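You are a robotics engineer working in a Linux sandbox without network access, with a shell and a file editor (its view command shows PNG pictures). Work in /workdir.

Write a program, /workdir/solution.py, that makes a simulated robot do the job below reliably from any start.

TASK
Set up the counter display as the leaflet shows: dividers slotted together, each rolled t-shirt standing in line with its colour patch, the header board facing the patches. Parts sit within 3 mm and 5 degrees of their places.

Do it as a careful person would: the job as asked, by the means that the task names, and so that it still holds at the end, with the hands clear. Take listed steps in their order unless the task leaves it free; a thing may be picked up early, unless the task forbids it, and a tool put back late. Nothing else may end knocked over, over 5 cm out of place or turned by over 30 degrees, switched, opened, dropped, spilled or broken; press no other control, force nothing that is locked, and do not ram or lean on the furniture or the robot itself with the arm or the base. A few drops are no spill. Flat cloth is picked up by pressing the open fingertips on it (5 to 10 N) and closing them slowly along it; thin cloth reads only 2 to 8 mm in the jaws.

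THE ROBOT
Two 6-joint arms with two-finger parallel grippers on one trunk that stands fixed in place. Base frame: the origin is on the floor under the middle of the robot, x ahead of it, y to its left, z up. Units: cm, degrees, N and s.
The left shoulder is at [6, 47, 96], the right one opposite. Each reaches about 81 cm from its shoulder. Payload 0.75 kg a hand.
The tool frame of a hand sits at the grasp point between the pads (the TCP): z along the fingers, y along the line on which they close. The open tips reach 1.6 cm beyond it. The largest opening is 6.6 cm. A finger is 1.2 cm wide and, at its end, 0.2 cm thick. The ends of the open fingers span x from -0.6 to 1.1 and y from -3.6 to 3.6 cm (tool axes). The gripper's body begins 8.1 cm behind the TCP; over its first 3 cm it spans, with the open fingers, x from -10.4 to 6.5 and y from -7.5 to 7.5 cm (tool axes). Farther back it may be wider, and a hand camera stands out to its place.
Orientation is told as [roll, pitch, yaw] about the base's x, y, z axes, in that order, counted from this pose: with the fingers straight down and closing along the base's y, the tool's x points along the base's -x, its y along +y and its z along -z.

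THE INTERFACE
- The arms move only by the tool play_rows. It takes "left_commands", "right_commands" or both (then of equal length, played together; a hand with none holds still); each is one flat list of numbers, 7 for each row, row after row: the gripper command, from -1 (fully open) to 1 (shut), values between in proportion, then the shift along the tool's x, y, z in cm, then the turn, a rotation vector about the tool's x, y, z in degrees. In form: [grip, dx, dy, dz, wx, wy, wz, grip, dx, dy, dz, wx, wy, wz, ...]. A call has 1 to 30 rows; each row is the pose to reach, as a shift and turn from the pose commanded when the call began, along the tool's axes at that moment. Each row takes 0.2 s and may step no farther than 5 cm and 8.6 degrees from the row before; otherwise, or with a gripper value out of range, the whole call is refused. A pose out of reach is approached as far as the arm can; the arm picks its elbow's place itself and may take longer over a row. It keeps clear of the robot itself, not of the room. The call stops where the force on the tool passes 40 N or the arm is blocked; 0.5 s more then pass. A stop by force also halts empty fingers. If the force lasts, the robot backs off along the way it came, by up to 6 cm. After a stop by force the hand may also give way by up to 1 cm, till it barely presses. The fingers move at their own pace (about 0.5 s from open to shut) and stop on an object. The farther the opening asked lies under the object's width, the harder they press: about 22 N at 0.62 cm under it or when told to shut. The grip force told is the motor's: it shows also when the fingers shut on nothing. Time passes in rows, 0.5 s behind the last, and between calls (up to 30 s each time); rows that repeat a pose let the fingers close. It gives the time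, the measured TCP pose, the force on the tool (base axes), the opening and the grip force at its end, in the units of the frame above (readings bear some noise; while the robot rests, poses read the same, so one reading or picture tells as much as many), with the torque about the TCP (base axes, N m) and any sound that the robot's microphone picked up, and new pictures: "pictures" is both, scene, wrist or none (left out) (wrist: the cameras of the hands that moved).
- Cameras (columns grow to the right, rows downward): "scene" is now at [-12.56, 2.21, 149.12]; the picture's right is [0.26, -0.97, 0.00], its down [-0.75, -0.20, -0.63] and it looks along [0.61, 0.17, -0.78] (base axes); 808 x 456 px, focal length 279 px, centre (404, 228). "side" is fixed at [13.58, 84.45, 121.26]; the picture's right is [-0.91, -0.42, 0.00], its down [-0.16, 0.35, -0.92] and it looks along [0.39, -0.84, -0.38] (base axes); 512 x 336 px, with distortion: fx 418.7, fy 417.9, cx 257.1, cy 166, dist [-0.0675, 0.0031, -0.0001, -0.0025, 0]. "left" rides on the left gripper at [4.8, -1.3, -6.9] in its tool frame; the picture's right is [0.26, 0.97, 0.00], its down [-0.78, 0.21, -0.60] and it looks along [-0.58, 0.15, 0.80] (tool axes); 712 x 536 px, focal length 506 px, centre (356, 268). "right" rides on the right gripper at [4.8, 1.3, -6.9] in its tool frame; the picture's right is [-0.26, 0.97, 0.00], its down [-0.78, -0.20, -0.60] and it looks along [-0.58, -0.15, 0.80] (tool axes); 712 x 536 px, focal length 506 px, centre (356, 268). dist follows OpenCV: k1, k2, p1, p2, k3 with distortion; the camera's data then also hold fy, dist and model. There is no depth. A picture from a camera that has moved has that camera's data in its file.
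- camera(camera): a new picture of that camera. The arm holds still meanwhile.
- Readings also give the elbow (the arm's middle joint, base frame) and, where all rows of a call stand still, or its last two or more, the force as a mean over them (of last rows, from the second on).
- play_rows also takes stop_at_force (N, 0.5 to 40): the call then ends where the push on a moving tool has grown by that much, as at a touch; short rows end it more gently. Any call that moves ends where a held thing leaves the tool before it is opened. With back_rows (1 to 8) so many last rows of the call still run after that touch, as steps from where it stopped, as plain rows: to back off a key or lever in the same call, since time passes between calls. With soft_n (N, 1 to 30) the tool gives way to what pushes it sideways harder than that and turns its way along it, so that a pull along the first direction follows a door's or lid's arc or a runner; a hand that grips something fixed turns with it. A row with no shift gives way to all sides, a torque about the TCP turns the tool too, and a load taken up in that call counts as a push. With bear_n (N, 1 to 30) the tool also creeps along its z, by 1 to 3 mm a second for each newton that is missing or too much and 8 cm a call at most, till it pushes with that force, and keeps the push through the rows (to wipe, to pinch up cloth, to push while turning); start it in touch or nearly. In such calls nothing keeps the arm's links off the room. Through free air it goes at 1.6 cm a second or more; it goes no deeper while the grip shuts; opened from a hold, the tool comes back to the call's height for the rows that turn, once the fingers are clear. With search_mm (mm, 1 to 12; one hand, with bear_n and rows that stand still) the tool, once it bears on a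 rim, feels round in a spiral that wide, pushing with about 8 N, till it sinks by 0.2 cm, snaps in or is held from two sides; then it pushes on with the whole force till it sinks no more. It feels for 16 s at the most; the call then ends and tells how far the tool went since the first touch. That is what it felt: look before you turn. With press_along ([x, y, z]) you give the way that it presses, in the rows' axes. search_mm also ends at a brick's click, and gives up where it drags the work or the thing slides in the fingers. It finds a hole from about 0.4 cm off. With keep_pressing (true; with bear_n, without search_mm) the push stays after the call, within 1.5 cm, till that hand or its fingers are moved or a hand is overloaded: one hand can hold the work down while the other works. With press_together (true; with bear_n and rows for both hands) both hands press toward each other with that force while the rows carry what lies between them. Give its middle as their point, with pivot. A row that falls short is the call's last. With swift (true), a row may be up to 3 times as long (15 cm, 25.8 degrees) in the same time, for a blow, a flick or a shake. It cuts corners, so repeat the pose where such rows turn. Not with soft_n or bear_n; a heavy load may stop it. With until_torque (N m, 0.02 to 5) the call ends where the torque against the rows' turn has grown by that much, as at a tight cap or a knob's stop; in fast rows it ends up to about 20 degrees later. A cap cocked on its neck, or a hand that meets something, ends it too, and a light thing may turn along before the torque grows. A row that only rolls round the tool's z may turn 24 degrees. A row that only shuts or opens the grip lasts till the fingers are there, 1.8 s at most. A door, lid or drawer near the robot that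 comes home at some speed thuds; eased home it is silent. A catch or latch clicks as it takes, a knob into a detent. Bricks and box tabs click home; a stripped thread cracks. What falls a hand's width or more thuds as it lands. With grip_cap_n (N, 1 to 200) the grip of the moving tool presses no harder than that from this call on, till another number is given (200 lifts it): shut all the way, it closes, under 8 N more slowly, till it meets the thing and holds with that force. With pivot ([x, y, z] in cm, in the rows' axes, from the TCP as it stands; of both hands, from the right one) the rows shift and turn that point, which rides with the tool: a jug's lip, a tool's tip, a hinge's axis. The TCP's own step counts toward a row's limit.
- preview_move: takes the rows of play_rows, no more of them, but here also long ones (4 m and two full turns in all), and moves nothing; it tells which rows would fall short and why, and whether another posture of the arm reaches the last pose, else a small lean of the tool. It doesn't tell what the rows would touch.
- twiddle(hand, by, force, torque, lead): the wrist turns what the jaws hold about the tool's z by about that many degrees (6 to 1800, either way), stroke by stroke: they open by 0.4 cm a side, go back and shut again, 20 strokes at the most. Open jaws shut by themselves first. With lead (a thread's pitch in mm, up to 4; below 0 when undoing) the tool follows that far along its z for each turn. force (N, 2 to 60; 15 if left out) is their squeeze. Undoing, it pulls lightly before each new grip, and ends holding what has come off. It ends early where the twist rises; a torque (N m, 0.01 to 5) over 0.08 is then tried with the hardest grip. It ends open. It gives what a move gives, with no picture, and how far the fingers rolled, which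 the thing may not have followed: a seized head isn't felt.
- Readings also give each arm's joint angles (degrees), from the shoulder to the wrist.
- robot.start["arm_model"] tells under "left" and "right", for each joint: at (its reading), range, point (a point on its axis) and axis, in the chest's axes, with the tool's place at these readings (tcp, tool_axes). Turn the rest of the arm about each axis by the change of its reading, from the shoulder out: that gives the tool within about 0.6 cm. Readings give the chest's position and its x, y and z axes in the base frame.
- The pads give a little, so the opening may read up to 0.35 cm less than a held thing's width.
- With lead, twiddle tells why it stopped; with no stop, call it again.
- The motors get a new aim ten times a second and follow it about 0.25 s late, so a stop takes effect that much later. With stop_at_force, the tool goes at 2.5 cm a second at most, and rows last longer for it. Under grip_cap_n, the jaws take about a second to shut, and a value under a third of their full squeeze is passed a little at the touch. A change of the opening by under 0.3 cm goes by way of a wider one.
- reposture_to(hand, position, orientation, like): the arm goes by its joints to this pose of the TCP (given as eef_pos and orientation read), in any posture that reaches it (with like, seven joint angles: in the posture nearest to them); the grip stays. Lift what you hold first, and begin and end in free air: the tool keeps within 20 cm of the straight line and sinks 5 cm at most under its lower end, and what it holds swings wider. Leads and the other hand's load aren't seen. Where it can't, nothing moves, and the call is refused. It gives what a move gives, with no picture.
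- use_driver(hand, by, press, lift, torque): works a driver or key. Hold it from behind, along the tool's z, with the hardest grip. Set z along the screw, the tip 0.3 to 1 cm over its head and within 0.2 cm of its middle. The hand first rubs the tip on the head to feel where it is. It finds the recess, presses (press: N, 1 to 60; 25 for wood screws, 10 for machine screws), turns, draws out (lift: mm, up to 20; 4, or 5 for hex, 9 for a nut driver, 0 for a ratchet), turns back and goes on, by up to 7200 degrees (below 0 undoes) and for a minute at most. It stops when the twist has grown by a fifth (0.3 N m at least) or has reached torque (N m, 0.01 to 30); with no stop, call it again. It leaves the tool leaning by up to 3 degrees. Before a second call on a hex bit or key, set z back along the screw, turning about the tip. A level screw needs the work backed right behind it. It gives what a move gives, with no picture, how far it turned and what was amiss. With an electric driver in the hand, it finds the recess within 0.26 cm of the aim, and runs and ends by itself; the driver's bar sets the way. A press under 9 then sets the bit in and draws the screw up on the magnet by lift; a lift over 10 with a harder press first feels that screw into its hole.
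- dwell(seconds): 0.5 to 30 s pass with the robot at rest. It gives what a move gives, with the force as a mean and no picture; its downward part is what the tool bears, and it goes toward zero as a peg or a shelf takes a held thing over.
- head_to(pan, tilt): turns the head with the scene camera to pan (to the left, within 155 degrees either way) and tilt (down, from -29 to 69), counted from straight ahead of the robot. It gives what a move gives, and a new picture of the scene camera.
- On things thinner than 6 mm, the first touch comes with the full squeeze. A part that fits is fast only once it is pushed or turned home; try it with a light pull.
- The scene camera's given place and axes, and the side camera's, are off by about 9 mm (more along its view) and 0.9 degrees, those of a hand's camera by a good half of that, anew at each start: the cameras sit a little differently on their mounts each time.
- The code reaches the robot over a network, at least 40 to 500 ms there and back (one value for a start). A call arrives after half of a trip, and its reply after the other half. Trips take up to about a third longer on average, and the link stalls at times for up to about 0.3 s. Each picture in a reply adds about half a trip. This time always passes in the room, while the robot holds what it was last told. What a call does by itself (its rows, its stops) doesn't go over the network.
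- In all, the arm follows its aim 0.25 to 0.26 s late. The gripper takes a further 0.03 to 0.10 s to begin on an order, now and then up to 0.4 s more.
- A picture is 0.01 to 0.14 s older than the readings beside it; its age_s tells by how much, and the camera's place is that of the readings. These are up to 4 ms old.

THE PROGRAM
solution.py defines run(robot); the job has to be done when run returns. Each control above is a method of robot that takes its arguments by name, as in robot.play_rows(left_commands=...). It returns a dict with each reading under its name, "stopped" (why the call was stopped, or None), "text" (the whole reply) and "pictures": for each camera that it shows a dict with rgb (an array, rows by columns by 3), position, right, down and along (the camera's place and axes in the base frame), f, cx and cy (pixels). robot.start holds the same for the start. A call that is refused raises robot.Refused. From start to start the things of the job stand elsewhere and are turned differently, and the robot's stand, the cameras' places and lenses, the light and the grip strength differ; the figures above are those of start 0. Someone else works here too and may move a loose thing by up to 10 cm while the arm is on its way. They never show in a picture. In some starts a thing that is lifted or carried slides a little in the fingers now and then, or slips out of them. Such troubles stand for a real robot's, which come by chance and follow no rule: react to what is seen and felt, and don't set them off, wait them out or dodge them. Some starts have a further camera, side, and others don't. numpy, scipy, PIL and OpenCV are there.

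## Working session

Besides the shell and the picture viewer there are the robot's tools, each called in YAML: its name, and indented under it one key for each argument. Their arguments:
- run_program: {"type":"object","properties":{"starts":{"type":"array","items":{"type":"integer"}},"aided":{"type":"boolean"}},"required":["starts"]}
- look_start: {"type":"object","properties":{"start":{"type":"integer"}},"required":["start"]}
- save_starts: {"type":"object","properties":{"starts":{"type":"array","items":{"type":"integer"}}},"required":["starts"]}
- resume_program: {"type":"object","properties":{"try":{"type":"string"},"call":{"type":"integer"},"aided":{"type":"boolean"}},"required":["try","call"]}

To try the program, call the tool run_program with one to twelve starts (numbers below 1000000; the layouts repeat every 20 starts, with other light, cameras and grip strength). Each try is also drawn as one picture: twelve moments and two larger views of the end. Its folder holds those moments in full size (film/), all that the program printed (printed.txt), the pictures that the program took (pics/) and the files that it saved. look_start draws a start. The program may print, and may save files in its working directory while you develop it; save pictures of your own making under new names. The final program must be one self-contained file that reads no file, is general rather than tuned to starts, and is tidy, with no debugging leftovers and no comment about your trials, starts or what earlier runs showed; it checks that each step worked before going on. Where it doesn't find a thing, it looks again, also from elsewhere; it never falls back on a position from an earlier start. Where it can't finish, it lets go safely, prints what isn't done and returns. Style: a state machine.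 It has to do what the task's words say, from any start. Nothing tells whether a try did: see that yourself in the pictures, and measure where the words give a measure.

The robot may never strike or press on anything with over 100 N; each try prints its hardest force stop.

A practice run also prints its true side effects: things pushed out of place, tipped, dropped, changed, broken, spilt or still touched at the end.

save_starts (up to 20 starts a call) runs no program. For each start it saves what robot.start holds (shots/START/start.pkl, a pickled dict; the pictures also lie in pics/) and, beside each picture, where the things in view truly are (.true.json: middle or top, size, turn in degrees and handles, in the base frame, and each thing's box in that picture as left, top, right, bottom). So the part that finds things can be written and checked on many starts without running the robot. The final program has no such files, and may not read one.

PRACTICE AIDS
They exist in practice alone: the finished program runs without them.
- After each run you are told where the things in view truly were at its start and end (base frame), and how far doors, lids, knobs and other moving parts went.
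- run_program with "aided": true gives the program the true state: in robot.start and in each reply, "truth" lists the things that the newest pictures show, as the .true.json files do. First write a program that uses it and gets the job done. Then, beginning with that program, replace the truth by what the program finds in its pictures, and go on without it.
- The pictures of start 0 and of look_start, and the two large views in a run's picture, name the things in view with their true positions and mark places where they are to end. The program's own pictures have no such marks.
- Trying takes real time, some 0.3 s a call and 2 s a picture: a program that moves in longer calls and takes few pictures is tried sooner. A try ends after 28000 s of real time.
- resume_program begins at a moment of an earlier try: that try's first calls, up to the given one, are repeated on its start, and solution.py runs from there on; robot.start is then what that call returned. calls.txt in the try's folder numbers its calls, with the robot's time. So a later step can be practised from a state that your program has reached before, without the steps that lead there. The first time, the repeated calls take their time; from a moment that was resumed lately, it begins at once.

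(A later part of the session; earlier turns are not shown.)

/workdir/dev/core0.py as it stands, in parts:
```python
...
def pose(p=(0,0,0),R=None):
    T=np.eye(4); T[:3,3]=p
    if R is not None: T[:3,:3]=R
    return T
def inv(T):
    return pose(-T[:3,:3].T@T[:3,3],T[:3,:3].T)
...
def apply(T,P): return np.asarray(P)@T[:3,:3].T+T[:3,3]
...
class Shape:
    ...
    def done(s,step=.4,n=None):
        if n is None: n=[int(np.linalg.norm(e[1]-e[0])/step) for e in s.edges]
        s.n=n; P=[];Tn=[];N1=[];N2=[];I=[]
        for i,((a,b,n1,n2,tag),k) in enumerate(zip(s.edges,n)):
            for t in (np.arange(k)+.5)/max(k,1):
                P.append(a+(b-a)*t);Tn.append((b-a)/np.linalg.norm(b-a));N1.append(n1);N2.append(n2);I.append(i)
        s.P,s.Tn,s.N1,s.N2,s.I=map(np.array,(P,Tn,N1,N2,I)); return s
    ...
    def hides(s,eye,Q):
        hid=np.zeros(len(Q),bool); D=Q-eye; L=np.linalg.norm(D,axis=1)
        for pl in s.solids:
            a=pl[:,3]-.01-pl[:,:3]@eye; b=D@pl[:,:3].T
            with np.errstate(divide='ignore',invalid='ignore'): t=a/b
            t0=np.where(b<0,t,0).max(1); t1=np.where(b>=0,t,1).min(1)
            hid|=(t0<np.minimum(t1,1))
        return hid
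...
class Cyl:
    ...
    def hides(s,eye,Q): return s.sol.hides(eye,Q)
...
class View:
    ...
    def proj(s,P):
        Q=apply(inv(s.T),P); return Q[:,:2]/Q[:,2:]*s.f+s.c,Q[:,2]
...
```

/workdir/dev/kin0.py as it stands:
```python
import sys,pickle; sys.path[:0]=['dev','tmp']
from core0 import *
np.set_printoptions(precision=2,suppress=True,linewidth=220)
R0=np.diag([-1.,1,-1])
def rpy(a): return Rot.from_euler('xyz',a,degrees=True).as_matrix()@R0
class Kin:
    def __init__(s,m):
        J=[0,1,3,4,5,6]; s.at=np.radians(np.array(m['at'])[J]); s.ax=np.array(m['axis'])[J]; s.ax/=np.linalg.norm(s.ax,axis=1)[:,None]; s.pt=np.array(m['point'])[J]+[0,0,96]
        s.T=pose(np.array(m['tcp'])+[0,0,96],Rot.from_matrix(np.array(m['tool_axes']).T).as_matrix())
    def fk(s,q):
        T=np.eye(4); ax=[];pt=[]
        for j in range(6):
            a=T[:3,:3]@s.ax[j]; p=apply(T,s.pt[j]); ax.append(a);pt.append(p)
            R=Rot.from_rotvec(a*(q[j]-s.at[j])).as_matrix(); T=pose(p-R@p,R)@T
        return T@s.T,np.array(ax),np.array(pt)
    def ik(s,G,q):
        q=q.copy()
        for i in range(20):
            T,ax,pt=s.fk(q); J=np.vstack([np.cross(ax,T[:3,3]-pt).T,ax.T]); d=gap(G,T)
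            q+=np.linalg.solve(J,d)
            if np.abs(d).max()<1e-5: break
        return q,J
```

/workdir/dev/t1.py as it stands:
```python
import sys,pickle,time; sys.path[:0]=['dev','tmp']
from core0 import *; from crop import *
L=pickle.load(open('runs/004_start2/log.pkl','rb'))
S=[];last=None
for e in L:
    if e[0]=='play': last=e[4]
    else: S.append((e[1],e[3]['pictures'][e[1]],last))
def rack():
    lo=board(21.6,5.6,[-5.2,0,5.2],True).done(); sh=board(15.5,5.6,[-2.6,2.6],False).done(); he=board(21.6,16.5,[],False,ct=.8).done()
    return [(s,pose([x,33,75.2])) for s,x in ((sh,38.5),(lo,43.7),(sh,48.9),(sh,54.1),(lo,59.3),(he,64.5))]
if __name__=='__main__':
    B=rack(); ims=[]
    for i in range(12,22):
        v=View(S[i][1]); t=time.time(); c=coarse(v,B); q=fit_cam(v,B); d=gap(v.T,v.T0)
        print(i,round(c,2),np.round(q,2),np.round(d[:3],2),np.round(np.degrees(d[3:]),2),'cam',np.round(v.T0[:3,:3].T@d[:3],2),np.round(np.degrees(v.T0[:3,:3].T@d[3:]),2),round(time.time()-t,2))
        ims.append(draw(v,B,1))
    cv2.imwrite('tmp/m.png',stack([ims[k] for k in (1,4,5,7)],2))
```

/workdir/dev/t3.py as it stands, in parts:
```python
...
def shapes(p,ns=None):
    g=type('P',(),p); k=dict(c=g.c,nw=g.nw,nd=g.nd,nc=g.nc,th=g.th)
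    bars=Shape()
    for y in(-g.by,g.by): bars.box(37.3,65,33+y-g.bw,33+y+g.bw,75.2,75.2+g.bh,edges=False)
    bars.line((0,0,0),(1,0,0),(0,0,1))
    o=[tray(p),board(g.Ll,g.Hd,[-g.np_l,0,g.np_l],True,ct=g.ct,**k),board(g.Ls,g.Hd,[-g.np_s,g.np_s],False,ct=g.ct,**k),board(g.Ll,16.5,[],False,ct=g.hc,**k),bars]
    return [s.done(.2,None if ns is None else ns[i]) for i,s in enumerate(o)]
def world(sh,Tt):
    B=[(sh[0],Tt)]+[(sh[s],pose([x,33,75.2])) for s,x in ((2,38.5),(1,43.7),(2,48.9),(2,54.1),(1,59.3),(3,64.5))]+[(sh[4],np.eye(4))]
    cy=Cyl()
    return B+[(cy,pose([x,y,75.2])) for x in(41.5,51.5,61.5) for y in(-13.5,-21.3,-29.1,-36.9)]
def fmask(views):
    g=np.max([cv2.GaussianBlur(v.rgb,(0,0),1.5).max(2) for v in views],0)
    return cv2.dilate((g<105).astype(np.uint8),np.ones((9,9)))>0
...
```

View /workdir/tmp/m.png

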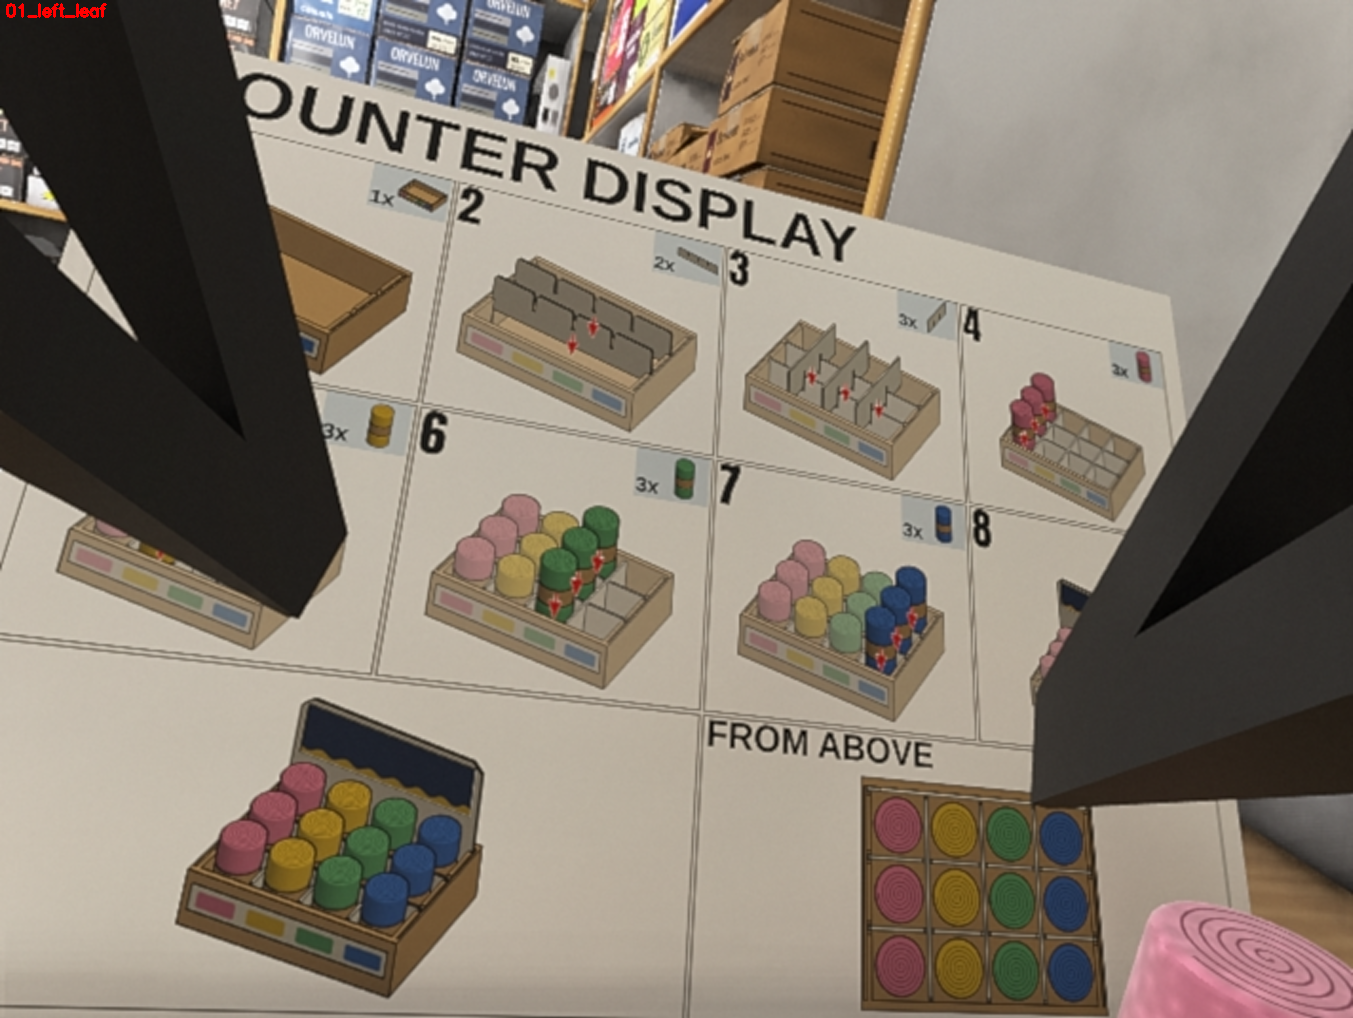

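```bash
cd /workdir && cat > dev/t14.py <<'EOF'
from kin0 import *
from t3 import *
O=pickle.load(open('tmp/cams.pkl','rb'))
p=pickle.load(open('tmp/p.pkl','rb')); sh=[s.done(.4) for s in shapes(p)]; B=world(sh,pose([51.5,4,75.2]))
col=dict(zip([(x,y) for x in(41.5,51.5,61.5) for y in(-13.5,-21.3,-29.1,-36.9)],'YBGGBBYGPPPY'))
rng=np.random.default_rng(0); pts={}
def disc(x,y): a=rng.uniform(0,6.3,40); r=1.8*np.sqrt(rng.uniform(0,1,40)); return np.c_[x+r*np.cos(a),y+r*np.sin(a),np.full(40,84.22)]
for c in 'PYGB': pts['top'+c]=np.vstack([disc(*k) for k,v in col.items() if v==c])
for c in 'PYGB': pts['side'+c]=np.vstack([np.c_[k[0]+2.22*np.cos(a),k[1]+2.22*np.sin(a),rng.uniform(81.8,83.6,60)] for k,v in col.items() if v==c for a in [rng.uniform(0,6.3,60)]])
for i,c in enumerate('PYGB'): pts['patch'+c]=np.c_[np.full(20,42.8),4+(1.5-i)*5.31+rng.uniform(-1.5,1.5,20),75.2+rng.uniform(2.9,3.7,20)]
pts['band']=np.vstack([np.c_[k[0]+2.22*np.cos(a),k[1]+2.22*np.sin(a),rng.uniform(79,80.4,30)] for k in col for a in [rng.uniform(0,6.3,30)]])
pts['floor']=np.c_[rng.uniform(45,58,50),rng.uniform(-5,13,50),np.full(50,75.85)]
pts['wall']=np.c_[np.full(50,59.45),rng.uniform(-5,13,50),rng.uniform(76.5,81,50)]
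pts['table']=np.c_[rng.uniform(30,32,50),rng.uniform(-30,30,50),np.full(50,75.)]
pts['mat']=np.c_[rng.uniform(35,40,50),rng.uniform(-8,20,50),np.full(50,75.25)]
pts['board']=np.vstack([np.c_[np.full(20,x-.17),33+rng.uniform(-7,7,20),rng.uniform(78.5,80.5,20)] for x in(38.5,43.7,48.9,54.1,59.3)])
pts['hband']=np.c_[np.full(50,64.3),33+rng.uniform(-9,9,50),rng.uniform(87.5,91,50)]
pts['hlow']=np.c_[np.full(50,64.3),33+rng.uniform(-9,9,50),rng.uniform(80,84,50)]
res={}
for s in (6,7,8,16):
    st,log=pickle.load(open(f'runs/006_start{s}/log.pkl','rb'))
    if s==6:
        print([(round(e[4]['time_s']),e[4]['right_eef_pos']) for e in log[:14]])
        print([(round(e[4]['time_s']),e[4]['left_eef_pos']) for e in log[39:50]])
    for h in('left','right'):
        L=[e for e in log if e[0]==h and e[2] is not None and e[4].get('pictures')]; G=[o for o in O if (o['s'],o['h'])==(s,h)]
        V=[View(e[4]['pictures'][h]) for e in L]; m=fmask(V); acc={k:[] for k in pts}
        for v,o in zip(V,G):
            if o['fit'][0]<.85: continue
            v.T=o['cam']; eye=v.T[:3,3]; hsv=cv2.cvtColor(cv2.GaussianBlur(v.rgb,(0,0),1.5).astype(np.float32)/255,cv2.COLOR_RGB2HSV)
            for k,W in pts.items():
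                u,z=v.proj(W); ok=(z>1)&(u>2).all(1)&(u<[709,533]).all(1)
                for s2,T2 in B:
                    if ok.any(): Ti=inv(T2); ok[ok]&=~s2.hides(apply(Ti,eye),apply(Ti,W[ok]))
                u=np.round(u[ok]).astype(int); u=u[~m[u[:,1],u[:,0]]]; acc[k].append(hsv[u[:,1],u[:,0]])
        for k in pts:
            a=np.vstack(acc[k])
            if len(a)>30: q=np.percentile(a,[10,50,90],axis=0); res.setdefault(k,[]).append('%3d-%3d s%2d-%2d v%2d'%(q[0,0],q[2,0],q[0,1]*100,q[2,1]*100,q[1,2]*100))
            else: res.setdefault(k,[]).append(' '*18)
for k,v in res.items(): print(k.ljust(7),'|'.join(v))
EOF
python dev/t14.py; python -c "
import cv2; print(cv2.__version__, cv2.createLineSegmentDetector())"
```

```text
[(7, [30.06, -32.93, 102.49]), (9, [30.05, -32.95, 102.48]), (11, [30.04, -32.96, 102.47]), (13, [30.02, -32.97, 102.46]), (15, [30.01, -32.98, 102.46]), (22, [29.97, -33.01, 102.43]), (25, [29.96, -33.03, 102.42]), (30, [29.95, -33.04, 102.43]), (34, [29.95, -33.05, 102.43]), (40, [29.94, -33.06, 102.44]), (45, [29.93, -33.07, 102.45]), (50, [29.93, -33.07, 102.45]), (55, [29.93, -33.08, 102.46]), (59, [29.93, -33.08, 102.46])]
[(167, [30.29, 33.2, 102.32]), (169, [30.27, 33.2, 102.31]), (171, [30.25, 33.2, 102.3]), (173, [30.23, 33.19, 102.28]), (176, [30.21, 33.19, 102.27]), (183, [30.16, 33.2, 102.28]), (187, [30.14, 33.2, 102.28]), (192, [30.13, 33.19, 102.29]), (196, [30.12, 33.19, 102.29]), (200, [30.11, 33.19, 102.3]), (203, [30.12, 33.17, 102.3])]
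topP      4-357 s22-31 v67|349-355 s26-37 v74|336-342 s20-32 v69|342-345 s32-41 v71|345-348 s23-35 v63|341-345 s26-36 v68|315-333 s13-24 v87|321-330 s16-28 v86
topY     43- 45 s38-59 v66| 43- 46 s49-77 v70| 36- 43 s27-54 v69| 41- 43 s61-75 v70| 38- 44 s29-53 v62| 45- 47 s52-73 v66| 49- 51 s32-46 v92| 51- 54 s47-67 v82
topG     96-108 s19-24 v60|103-115 s24-35 v55|105-130 s 8-19 v57|123-126 s27-32 v50| 93-122 s11-20 v54|129-131 s29-37 v51|                  |139-143 s33-40 v67
topB    217-220 s21-38 v56|216-219 s35-55 v56|221-227 s23-45 v62|219-222 s45-58 v59|215-225 s20-46 v54|217-219 s43-60 v58|216-218 s34-49 v90|213-217 s46-62 v83
sideP     9-353 s31-45 v60|  4-356 s24-46 v57|  9-347 s29-45 v55|  8-353 s23-47 v50|  8-349 s29-45 v54|  9-352 s20-43 v52| 15-342 s14-40 v70| 19-350 s15-39 v55
sideY    41- 47 s39-77 v56| 38- 45 s39-77 v56| 31- 43 s32-75 v54| 33- 41 s36-70 v49| 33- 44 s35-76 v53| 41- 46 s32-71 v46| 41- 59 s17-68 v74| 47- 56 s22-68 v53
sideG    49-120 s17-38 v47| 78-112 s17-35 v43| 59-144 s 8-31 v45| 81-121 s11-25 v44| 61-141 s11-32 v43| 94-133 s14-32 v41|                  |132-157 s15-35 v49
sideB    32-227 s 9-57 v41|216-234 s10-49 v38|216-246 s10-59 v44|221-240 s15-50 v36|179-240 s 9-59 v41|216-224 s19-56 v36|210-224 s15-63 v66|214-219 s25-59 v48
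patchP   18-353 s34-45 v46|  1-354 s35-46 v49|  2-347 s25-45 v46|346-356 s30-47 v43| 31-351 s33-45 v46|345-351 s31-43 v44|337-340 s35-40 v49|339-341 s29-36 v51
patchY   37- 44 s39-83 v41| 39- 43 s61-82 v48| 37- 44 s39-78 v45| 36- 41 s51-80 v39| 34- 44 s35-80 v44| 43- 45 s64-79 v41| 47- 48 s55-74 v49| 48- 49 s57-72 v52
patchG   40-117 s27-40 v30| 40-112 s31-39 v32| 68-122 s15-31 v30| 91-120 s23-34 v26| 35-123 s23-37 v29|114-127 s24-39 v27|132-136 s36-39 v38|131-137 s29-41 v39
patchB   29-216 s13-60 v30| 29-218 s27-59 v34|218-235 s 9-63 v33|219-226 s33-61 v29| 34-228 s14-63 v32|216-218 s36-64 v33|217-218 s58-63 v43|216-218 s 4-66 v43
band     30- 38 s30-56 v45| 28- 35 s28-58 v43| 20- 39 s26-52 v41| 22- 33 s22-54 v39| 21- 35 s29-53 v42| 29- 38 s18-51 v36| 25- 47 s19-44 v50| 34- 59 s12-46 v41
floor    31- 36 s48-60 v56| 29- 34 s49-60 v63| 29- 31 s43-53 v64| 27- 28 s43-54 v63| 29- 32 s46-56 v60| 31- 33 s39-51 v59| 32- 37 s37-48 v77| 34- 40 s30-47 v76
wall     30- 32 s55-63 v43| 29- 31 s55-63 v52| 28- 29 s50-58 v42| 27- 28 s53-61 v45| 29- 30 s52-60 v42| 31- 32 s49-57 v45| 31- 33 s47-56 v47| 33- 34 s46-54 v49
table    31- 38 s16-49 v40| 29- 34 s14-52 v62| 17- 29 s 8-43 v45| 18- 26 s13-45 v57| 27- 31 s12-47 v41| 30- 39 s 6-46 v56| 31- 59 s 2-38 v61| 33-179 s 3-37 v61
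mat      29- 47 s 5-21 v20| 25- 39 s 8-16 v24|231-279 s 3- 7 v23| 25-340 s 4-17 v24|  0-300 s 1-10 v22|179-220 s 3- 7 v25|206-220 s10-15 v30| 35-210 s12-20 v29
board    36- 40 s19-24 v54| 33- 36 s21-25 v62| 25- 29 s14-17 v52| 22- 25 s17-21 v54| 29- 33 s17-22 v51| 35- 39 s14-16 v56| 39- 48 s 5-10 v58| 53- 66 s 5- 7 v55
hband    34-222 s 6-55 v32| 28-234 s 7-37 v44| 16-279 s 5-57 v32|  8-343 s 8-52 v40| 25-249 s 5-57 v27| 34-232 s 2-54 v38| 44-226 s 1-57 v38|                  
hlow     38- 41 s17-21 v62| 34- 37 s19-22 v69| 26- 29 s14-15 v61| 22- 25 s18-19 v62| 31- 34 s17-19 v58| 37- 40 s13-14 v64| 41- 49 s 6- 8 v62| 59- 73 s 5- 6 v59
4.12.0 < cv2.LineSegmentDetector 0x7f43f8058c10>
```

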